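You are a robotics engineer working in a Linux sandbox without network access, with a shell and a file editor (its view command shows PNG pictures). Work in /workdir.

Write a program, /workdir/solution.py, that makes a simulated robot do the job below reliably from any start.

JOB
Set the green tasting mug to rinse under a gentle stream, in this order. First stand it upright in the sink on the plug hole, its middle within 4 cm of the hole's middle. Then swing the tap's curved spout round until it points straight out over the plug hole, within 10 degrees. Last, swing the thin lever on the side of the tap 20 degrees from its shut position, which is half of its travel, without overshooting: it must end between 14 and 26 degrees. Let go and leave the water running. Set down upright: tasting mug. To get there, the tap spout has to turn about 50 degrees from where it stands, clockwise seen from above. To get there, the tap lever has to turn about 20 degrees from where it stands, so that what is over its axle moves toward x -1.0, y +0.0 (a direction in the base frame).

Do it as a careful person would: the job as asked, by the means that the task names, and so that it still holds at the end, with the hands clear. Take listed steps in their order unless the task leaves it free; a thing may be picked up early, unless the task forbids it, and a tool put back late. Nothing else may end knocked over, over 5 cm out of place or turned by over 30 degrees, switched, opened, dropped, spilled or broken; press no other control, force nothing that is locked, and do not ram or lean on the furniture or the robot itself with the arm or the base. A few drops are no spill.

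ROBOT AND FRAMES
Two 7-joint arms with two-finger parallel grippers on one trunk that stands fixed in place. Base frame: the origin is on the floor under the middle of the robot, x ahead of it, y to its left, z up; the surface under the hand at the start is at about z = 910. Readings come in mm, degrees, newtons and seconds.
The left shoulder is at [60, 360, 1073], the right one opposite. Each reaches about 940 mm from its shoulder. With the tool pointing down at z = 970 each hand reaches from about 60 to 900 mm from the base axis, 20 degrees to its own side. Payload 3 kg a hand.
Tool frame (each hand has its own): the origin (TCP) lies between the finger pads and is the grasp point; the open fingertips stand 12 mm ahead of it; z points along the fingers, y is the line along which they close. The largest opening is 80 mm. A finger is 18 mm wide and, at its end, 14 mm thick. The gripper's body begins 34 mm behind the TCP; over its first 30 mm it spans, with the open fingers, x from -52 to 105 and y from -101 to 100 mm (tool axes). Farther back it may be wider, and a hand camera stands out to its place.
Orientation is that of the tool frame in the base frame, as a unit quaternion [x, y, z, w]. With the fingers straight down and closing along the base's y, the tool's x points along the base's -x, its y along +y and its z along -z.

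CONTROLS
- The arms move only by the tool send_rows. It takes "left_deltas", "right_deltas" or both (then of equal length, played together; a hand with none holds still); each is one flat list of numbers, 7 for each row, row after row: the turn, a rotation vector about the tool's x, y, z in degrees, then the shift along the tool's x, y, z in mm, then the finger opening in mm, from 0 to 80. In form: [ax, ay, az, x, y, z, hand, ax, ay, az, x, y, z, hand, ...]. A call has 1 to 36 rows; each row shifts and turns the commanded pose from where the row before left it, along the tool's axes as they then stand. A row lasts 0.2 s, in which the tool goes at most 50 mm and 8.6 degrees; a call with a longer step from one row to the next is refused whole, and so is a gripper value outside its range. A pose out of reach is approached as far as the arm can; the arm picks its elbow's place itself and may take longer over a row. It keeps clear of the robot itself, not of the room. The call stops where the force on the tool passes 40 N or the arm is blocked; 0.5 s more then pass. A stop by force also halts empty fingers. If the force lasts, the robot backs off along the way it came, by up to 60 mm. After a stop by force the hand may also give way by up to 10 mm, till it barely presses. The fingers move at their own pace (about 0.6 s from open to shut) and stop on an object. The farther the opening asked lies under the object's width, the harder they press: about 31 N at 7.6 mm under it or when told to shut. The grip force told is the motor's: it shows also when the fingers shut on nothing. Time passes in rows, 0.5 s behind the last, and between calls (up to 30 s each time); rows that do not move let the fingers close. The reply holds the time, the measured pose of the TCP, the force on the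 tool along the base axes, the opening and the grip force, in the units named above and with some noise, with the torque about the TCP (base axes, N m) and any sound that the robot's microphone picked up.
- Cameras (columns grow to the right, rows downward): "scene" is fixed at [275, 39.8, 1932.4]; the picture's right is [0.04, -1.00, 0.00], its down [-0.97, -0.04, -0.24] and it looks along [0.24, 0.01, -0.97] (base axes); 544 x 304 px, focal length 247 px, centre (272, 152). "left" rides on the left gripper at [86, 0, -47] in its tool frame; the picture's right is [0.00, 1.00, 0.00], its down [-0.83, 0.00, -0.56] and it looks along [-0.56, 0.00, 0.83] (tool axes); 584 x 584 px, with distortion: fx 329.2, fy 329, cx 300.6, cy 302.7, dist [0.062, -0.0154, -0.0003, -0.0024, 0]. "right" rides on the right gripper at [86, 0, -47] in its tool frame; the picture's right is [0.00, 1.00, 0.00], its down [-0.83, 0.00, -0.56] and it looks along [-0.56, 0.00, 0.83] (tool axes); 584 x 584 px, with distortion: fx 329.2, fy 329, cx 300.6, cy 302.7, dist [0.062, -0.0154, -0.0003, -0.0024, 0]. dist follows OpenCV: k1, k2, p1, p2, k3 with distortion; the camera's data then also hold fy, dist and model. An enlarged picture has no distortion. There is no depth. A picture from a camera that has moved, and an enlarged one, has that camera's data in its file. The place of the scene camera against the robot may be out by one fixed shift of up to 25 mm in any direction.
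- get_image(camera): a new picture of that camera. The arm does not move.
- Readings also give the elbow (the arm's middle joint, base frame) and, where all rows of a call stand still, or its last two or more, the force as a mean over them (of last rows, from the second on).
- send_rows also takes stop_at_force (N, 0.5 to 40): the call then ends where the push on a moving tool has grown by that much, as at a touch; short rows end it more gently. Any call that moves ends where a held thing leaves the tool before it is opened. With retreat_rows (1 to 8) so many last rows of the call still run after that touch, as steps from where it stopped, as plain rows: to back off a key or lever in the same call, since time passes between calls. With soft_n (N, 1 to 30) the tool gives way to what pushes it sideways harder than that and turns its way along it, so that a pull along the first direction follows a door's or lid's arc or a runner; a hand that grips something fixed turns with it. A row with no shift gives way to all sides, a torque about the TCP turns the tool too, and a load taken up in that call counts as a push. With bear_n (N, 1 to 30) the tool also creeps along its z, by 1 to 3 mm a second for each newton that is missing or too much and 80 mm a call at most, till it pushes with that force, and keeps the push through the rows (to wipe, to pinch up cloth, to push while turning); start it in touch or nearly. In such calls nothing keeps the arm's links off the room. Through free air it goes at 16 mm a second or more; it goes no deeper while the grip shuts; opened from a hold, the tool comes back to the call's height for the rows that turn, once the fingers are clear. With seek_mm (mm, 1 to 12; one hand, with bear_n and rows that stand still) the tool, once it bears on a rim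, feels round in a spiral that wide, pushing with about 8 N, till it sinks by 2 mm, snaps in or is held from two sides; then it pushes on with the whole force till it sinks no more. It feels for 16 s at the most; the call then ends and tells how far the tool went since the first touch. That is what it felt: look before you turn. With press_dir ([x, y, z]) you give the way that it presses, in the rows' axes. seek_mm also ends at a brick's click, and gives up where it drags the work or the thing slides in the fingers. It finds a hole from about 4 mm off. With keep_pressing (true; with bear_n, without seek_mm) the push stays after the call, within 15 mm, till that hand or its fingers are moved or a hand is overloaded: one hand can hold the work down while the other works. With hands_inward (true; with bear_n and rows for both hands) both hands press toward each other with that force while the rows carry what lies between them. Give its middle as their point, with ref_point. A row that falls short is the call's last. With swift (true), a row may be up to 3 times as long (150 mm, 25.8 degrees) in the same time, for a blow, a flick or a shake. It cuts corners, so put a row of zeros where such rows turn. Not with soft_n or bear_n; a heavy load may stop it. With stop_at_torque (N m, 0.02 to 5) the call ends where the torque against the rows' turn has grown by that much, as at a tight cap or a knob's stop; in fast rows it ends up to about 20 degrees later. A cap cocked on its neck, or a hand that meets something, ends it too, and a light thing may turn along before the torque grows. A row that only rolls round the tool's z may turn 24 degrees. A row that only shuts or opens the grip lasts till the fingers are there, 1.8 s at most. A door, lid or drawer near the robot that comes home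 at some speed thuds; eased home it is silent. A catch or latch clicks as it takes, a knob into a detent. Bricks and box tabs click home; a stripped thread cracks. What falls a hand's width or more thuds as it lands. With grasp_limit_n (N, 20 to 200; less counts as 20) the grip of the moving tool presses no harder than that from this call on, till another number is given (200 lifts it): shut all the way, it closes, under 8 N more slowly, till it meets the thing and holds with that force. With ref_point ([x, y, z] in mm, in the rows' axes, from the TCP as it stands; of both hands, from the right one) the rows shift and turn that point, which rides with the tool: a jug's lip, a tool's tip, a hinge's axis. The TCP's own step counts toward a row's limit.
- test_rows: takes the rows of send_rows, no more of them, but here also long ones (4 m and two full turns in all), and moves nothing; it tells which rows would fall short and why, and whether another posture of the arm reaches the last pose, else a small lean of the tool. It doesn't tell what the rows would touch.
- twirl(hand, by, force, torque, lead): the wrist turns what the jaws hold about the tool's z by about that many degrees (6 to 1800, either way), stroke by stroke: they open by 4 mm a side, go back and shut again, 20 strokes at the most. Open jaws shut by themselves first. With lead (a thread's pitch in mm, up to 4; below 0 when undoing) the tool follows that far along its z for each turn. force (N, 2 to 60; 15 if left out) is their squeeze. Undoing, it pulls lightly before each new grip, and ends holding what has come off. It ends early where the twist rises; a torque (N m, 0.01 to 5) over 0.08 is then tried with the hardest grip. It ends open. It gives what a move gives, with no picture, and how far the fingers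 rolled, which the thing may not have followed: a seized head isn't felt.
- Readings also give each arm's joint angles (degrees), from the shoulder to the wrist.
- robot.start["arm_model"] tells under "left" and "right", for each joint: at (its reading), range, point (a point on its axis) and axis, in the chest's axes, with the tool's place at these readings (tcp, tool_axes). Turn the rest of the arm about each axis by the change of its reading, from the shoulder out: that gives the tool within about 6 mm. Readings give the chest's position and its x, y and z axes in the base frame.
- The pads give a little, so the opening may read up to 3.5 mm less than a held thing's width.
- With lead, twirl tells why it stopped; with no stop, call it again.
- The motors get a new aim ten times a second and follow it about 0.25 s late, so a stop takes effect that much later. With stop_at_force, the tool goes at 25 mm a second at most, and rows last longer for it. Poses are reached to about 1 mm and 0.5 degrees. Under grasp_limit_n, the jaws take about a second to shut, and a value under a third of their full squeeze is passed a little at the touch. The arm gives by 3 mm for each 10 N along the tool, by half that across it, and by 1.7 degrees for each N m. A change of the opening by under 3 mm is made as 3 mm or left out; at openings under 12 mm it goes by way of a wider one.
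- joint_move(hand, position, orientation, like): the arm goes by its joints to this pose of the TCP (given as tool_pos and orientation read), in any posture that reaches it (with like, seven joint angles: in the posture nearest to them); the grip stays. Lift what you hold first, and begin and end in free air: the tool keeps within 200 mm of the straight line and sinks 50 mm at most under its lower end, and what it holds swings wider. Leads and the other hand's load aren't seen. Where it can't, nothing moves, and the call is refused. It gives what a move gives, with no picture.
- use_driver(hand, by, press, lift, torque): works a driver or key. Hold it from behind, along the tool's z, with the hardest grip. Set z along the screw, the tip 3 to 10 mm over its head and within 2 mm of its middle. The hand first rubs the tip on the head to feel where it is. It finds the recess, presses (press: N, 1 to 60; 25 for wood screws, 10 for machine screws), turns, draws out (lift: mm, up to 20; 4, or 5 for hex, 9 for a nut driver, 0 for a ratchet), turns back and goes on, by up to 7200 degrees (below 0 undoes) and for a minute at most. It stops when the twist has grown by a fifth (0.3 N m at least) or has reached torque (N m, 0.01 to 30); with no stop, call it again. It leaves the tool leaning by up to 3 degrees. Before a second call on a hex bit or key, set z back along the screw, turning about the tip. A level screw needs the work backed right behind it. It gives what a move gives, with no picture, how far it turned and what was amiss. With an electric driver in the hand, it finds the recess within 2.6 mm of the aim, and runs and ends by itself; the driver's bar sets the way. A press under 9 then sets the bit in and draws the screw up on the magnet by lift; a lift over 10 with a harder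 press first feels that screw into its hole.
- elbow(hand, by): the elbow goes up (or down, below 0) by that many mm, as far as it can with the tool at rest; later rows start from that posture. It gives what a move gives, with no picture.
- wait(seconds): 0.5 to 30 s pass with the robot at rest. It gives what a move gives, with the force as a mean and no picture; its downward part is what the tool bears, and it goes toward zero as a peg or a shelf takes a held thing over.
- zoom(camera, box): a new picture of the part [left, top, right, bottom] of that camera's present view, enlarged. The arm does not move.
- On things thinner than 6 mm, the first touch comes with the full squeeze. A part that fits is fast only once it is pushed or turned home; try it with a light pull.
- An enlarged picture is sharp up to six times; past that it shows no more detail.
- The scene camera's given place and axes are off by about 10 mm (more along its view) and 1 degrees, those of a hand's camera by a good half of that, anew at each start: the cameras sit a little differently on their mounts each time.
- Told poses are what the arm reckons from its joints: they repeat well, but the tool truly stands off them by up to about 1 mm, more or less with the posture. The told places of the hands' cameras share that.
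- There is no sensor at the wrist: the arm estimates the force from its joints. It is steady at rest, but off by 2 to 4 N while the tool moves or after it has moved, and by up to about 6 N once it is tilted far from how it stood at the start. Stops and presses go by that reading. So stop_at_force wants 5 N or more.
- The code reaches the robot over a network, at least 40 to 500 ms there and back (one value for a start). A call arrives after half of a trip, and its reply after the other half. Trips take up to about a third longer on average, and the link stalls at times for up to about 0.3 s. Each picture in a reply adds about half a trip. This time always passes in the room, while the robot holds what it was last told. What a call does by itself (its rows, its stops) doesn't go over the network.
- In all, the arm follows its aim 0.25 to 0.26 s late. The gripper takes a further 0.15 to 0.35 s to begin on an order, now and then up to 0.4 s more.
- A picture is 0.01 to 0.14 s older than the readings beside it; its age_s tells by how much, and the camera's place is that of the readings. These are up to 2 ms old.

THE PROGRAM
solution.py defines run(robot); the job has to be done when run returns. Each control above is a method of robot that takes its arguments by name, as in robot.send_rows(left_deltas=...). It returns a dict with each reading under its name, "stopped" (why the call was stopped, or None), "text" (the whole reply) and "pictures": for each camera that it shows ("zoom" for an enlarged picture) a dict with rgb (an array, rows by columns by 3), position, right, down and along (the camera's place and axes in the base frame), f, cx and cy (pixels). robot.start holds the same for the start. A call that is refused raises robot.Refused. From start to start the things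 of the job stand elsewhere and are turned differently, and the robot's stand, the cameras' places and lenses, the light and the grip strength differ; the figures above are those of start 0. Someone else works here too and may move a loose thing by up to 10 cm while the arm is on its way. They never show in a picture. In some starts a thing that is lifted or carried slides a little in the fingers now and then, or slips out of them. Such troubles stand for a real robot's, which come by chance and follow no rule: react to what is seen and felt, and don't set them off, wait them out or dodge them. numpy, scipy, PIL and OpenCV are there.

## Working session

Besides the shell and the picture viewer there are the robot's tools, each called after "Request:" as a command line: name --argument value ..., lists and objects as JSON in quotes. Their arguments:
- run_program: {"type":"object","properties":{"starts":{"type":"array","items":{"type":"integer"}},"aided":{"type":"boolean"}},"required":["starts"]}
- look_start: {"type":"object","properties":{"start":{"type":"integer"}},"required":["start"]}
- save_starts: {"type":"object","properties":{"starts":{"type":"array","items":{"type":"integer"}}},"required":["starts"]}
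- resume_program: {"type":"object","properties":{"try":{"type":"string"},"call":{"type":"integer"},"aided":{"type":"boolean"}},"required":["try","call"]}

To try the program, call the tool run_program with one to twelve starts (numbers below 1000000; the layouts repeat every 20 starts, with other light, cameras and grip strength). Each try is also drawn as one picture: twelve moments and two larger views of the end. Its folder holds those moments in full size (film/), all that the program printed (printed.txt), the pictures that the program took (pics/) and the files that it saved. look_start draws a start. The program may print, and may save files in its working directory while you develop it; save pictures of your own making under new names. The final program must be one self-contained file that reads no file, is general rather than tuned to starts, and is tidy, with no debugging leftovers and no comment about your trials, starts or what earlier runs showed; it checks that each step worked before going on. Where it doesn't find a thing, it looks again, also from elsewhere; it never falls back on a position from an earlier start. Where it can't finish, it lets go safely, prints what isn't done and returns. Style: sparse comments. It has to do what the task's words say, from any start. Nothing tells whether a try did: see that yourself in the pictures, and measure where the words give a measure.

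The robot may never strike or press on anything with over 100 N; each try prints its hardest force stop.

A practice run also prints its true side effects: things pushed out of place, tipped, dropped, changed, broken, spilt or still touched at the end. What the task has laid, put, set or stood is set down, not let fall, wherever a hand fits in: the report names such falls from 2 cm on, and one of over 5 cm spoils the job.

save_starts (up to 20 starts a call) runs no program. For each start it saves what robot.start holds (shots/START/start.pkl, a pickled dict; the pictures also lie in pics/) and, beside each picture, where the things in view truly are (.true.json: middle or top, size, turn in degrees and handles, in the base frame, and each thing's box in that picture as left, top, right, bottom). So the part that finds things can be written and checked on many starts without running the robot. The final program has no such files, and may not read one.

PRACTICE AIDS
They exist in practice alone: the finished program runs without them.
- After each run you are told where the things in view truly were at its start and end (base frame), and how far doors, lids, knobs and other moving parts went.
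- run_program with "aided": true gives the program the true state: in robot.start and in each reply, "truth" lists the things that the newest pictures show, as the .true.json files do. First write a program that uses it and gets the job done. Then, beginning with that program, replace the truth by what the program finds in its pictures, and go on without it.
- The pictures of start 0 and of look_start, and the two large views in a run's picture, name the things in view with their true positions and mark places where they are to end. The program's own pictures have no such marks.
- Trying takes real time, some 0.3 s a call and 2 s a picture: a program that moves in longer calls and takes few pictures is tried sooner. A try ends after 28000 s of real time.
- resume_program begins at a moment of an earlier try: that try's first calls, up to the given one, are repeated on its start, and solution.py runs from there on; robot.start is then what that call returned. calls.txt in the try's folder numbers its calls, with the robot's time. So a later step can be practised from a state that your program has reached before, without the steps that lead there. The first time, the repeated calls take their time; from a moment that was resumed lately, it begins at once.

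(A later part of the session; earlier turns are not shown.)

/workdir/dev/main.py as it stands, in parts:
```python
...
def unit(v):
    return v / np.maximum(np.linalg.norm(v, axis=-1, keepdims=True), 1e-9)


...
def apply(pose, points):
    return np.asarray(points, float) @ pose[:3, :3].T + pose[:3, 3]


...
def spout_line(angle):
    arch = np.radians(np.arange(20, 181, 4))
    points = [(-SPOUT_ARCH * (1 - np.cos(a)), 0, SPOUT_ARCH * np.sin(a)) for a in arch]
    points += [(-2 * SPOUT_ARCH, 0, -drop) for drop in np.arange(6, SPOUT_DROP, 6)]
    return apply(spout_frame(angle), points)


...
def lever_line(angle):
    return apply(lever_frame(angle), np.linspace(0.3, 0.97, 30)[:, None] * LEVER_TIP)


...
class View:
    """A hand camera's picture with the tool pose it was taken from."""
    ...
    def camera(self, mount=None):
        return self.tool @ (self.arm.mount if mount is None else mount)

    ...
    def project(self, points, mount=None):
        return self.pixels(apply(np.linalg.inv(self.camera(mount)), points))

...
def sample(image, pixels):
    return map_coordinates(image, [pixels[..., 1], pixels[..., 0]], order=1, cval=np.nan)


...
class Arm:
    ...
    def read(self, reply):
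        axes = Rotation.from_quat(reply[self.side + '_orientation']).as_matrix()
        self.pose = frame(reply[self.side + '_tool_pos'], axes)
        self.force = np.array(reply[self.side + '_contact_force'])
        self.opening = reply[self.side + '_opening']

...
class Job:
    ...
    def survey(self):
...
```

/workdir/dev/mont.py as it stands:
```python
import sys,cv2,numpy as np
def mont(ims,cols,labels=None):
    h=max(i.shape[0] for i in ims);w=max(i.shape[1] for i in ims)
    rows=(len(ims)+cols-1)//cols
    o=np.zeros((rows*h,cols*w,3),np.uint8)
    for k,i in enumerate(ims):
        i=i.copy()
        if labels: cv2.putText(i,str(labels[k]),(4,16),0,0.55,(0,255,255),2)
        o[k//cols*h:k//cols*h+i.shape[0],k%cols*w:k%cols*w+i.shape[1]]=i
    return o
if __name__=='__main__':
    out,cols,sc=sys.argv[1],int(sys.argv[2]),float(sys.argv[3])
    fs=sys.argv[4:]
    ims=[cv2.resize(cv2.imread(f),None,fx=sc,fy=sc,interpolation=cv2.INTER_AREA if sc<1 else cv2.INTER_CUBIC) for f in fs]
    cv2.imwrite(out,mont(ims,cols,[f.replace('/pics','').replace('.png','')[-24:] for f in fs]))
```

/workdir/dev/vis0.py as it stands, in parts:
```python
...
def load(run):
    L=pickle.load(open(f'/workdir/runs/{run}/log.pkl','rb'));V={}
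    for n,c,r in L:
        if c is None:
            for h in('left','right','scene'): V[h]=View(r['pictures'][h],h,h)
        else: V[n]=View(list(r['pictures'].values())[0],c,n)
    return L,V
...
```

View /workdir/runs/004_start0/film.png

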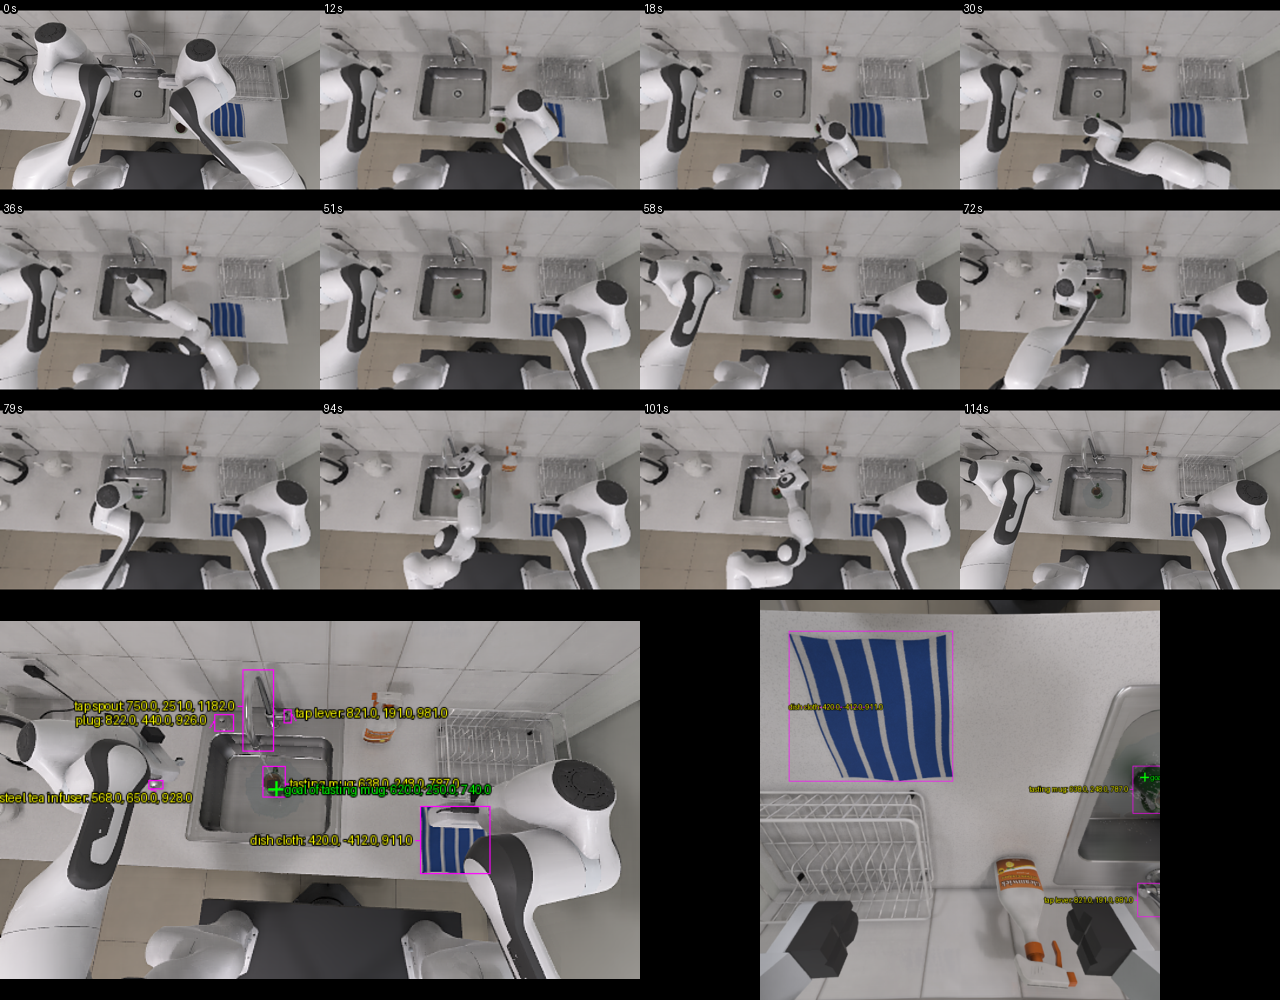

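View /workdir/dev/a.png

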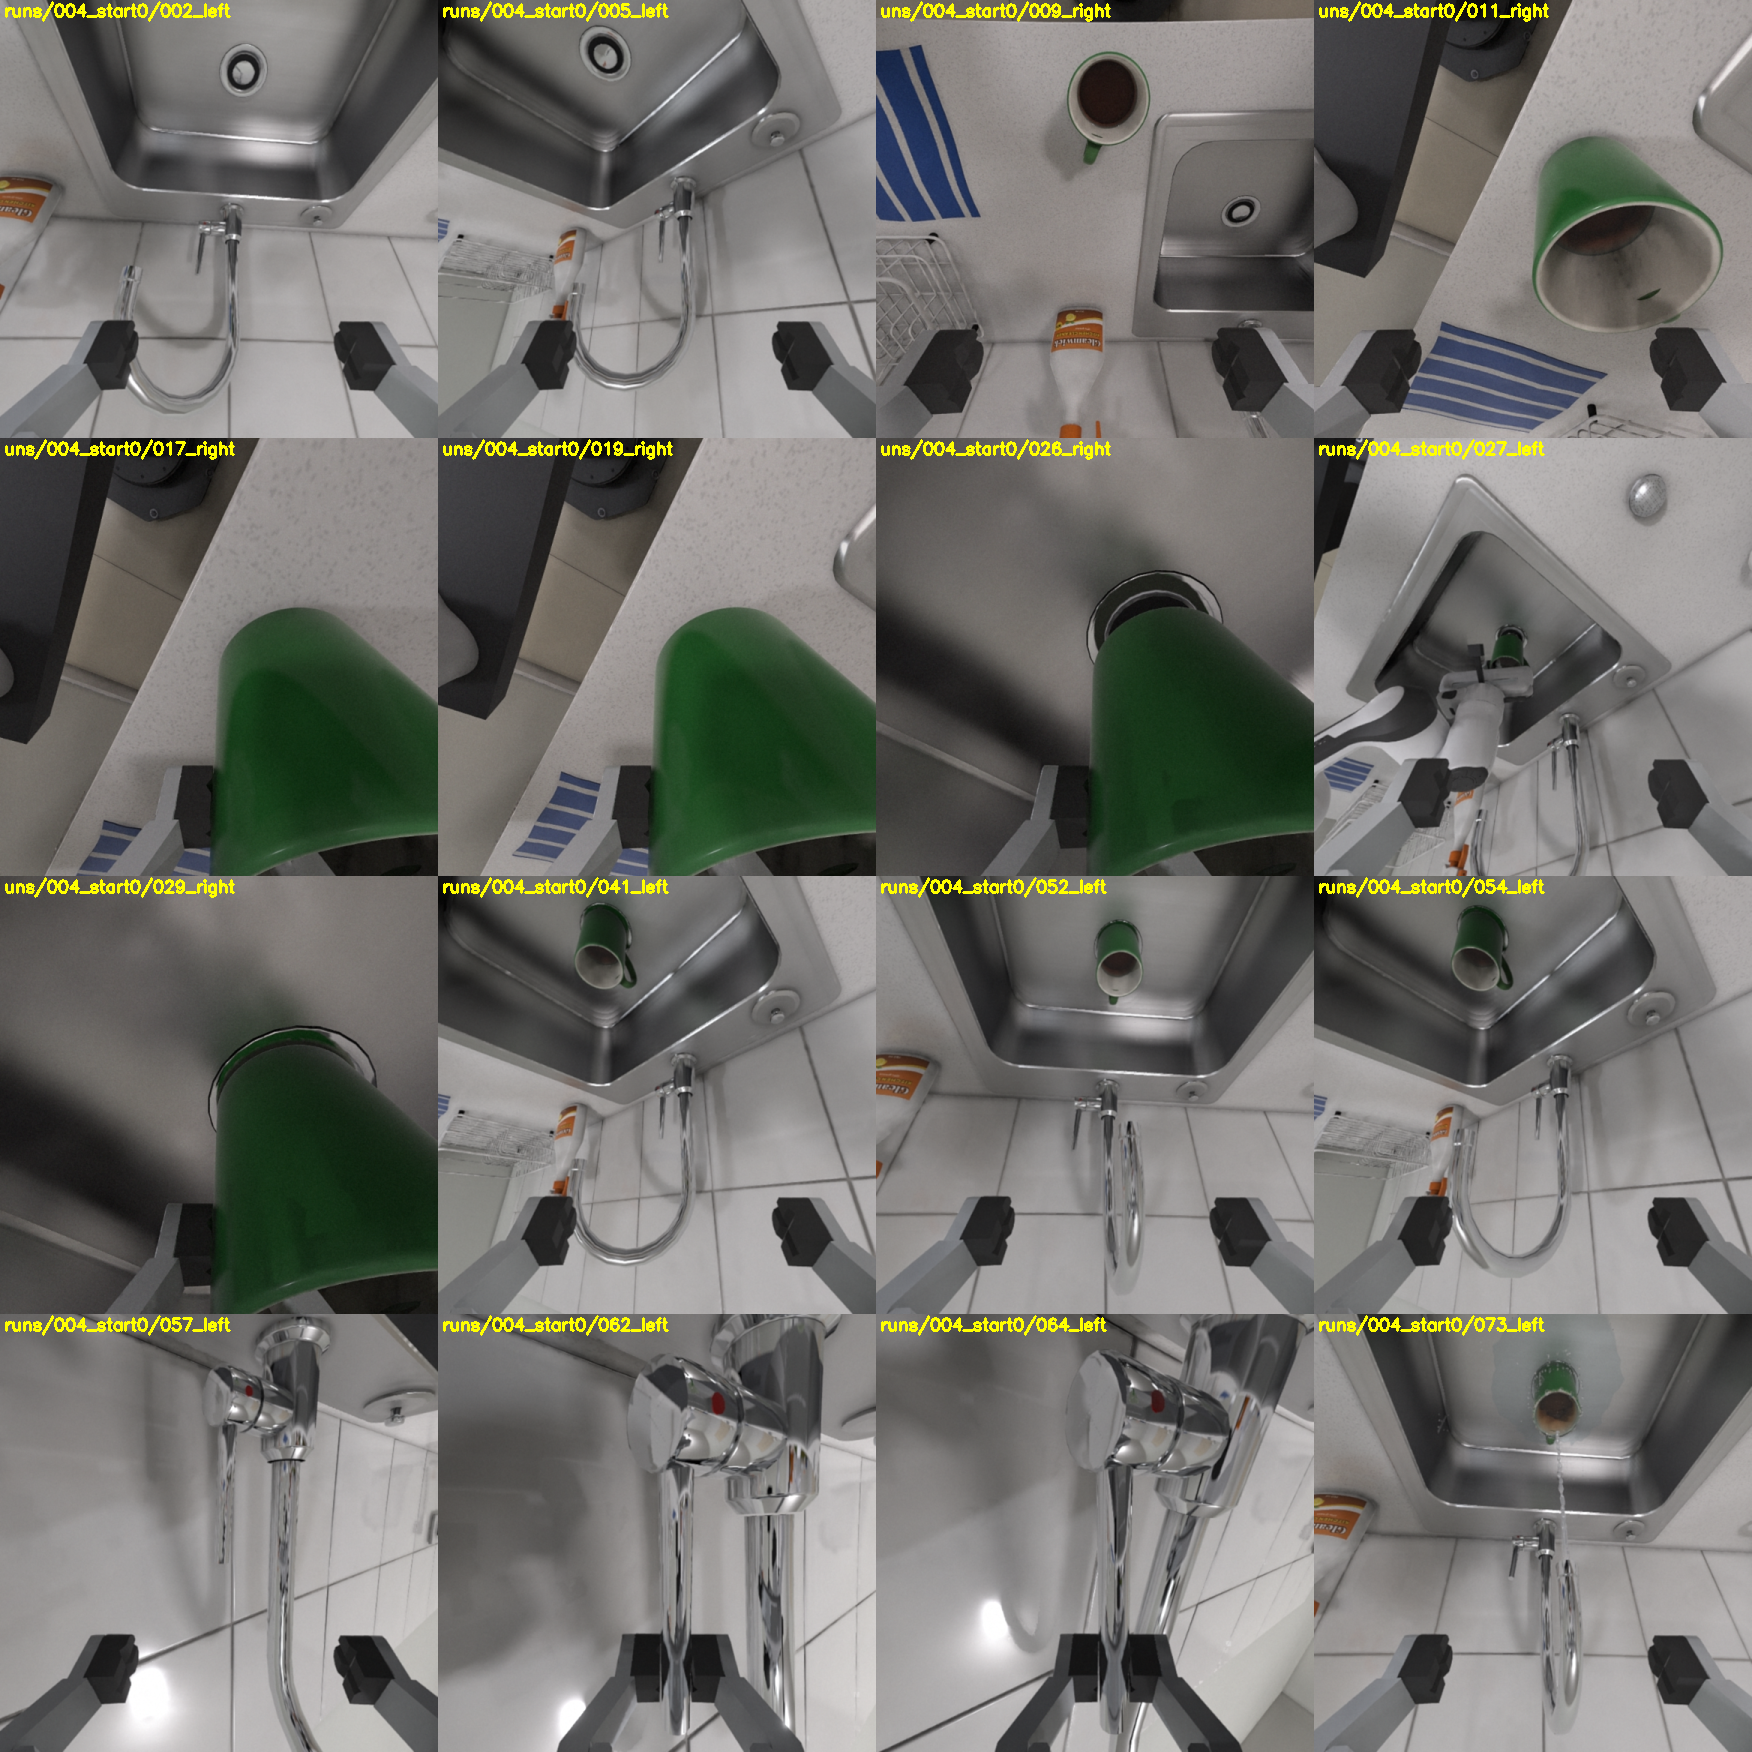

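```bash
cd /workdir/dev && cat > rp.py <<'E'
import pickle,copy
class Replay:
    class Refused(Exception):pass
    def __init__(s,run):
        s.log=pickle.load(open(f'/workdir/runs/{run}/log.pkl','rb'));s.start=s.log[0][2];s.k=0
    def __getattr__(s,n):
        def g(**k):
            s.k+=1;assert s.log[s.k][0]==n,(n,s.k,s.log[s.k][0]);return s.log[s.k][2]
        return g
def views(job,log,View):
    out={}
    for k,(n,a,r) in enumerate(log):
        if 'time_s' in r:
            for arm in job.arms: arm.read(r)
        elif n in('get_image','zoom') and a['camera']!='scene':
            v=View(list(r['pictures'].values())[0],getattr(job,a['camera']));v.truth={t['name']:t for t in r.get('truth',[])};v.rgb=list(r['pictures'].values())[0]['rgb'];v.kind=n;out[k]=v
    return out
E
cat > t2.py <<'E'
from main import *
from rp import *
from mont import mont
np.set_printoptions(precision=2, suppress=True, linewidth=200)
r=Replay('004_start0');j=Job(r);j.survey();V=views(j,r.log,View);ims=[]
for k,line,rad in[(2,spout_line(50),10),(4,spout_line(50),10),(40,spout_line(-.4),10),(42,spout_line(-.4),10),(44,lever_line(0),5),(54,lever_line(19.8),5)]:
    v=V[k];line=apply(j.sink,line);line=np.stack([np.interp(np.linspace(0,len(line)-1,400),np.arange(len(line)),line[:,i]) for i in range(3)],1)
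    across=unit(np.cross(np.gradient(line,axis=0),line-v.camera()[:3,3]));o=np.linspace(-3,3,241)[:,None]*rad
    uv=v.project(line[:,None]+o*across[:,None]).astype(np.float32);im=cv2.remap(v.rgb[...,::-1].copy(),uv,None,cv2.INTER_CUBIC);im[::8,[80,160]]=(0,0,255)
    g=sample(v.grey,uv);d=np.nanmean(np.minimum(abs(g[:,8:]-g[:,:-8]),.06),0)/.06
    p=np.zeros((120,241,3),np.uint8);cv2.polylines(p,[np.stack([np.arange(len(d))+4,119-d*115],1).astype(np.int32)],0,(255,255,255));p[:,[80,160]]=(0,0,255);ims.append(np.r_[im,p])
cv2.imwrite('a.png',mont(ims,6))
E
python3 t2.py
```

```text
match 1.0 [626.62 249.6  741.78]
match 1.0 [623.54 250.86 741.85] -0.030164154474121855 2
spout 50.0 0.44595408
```

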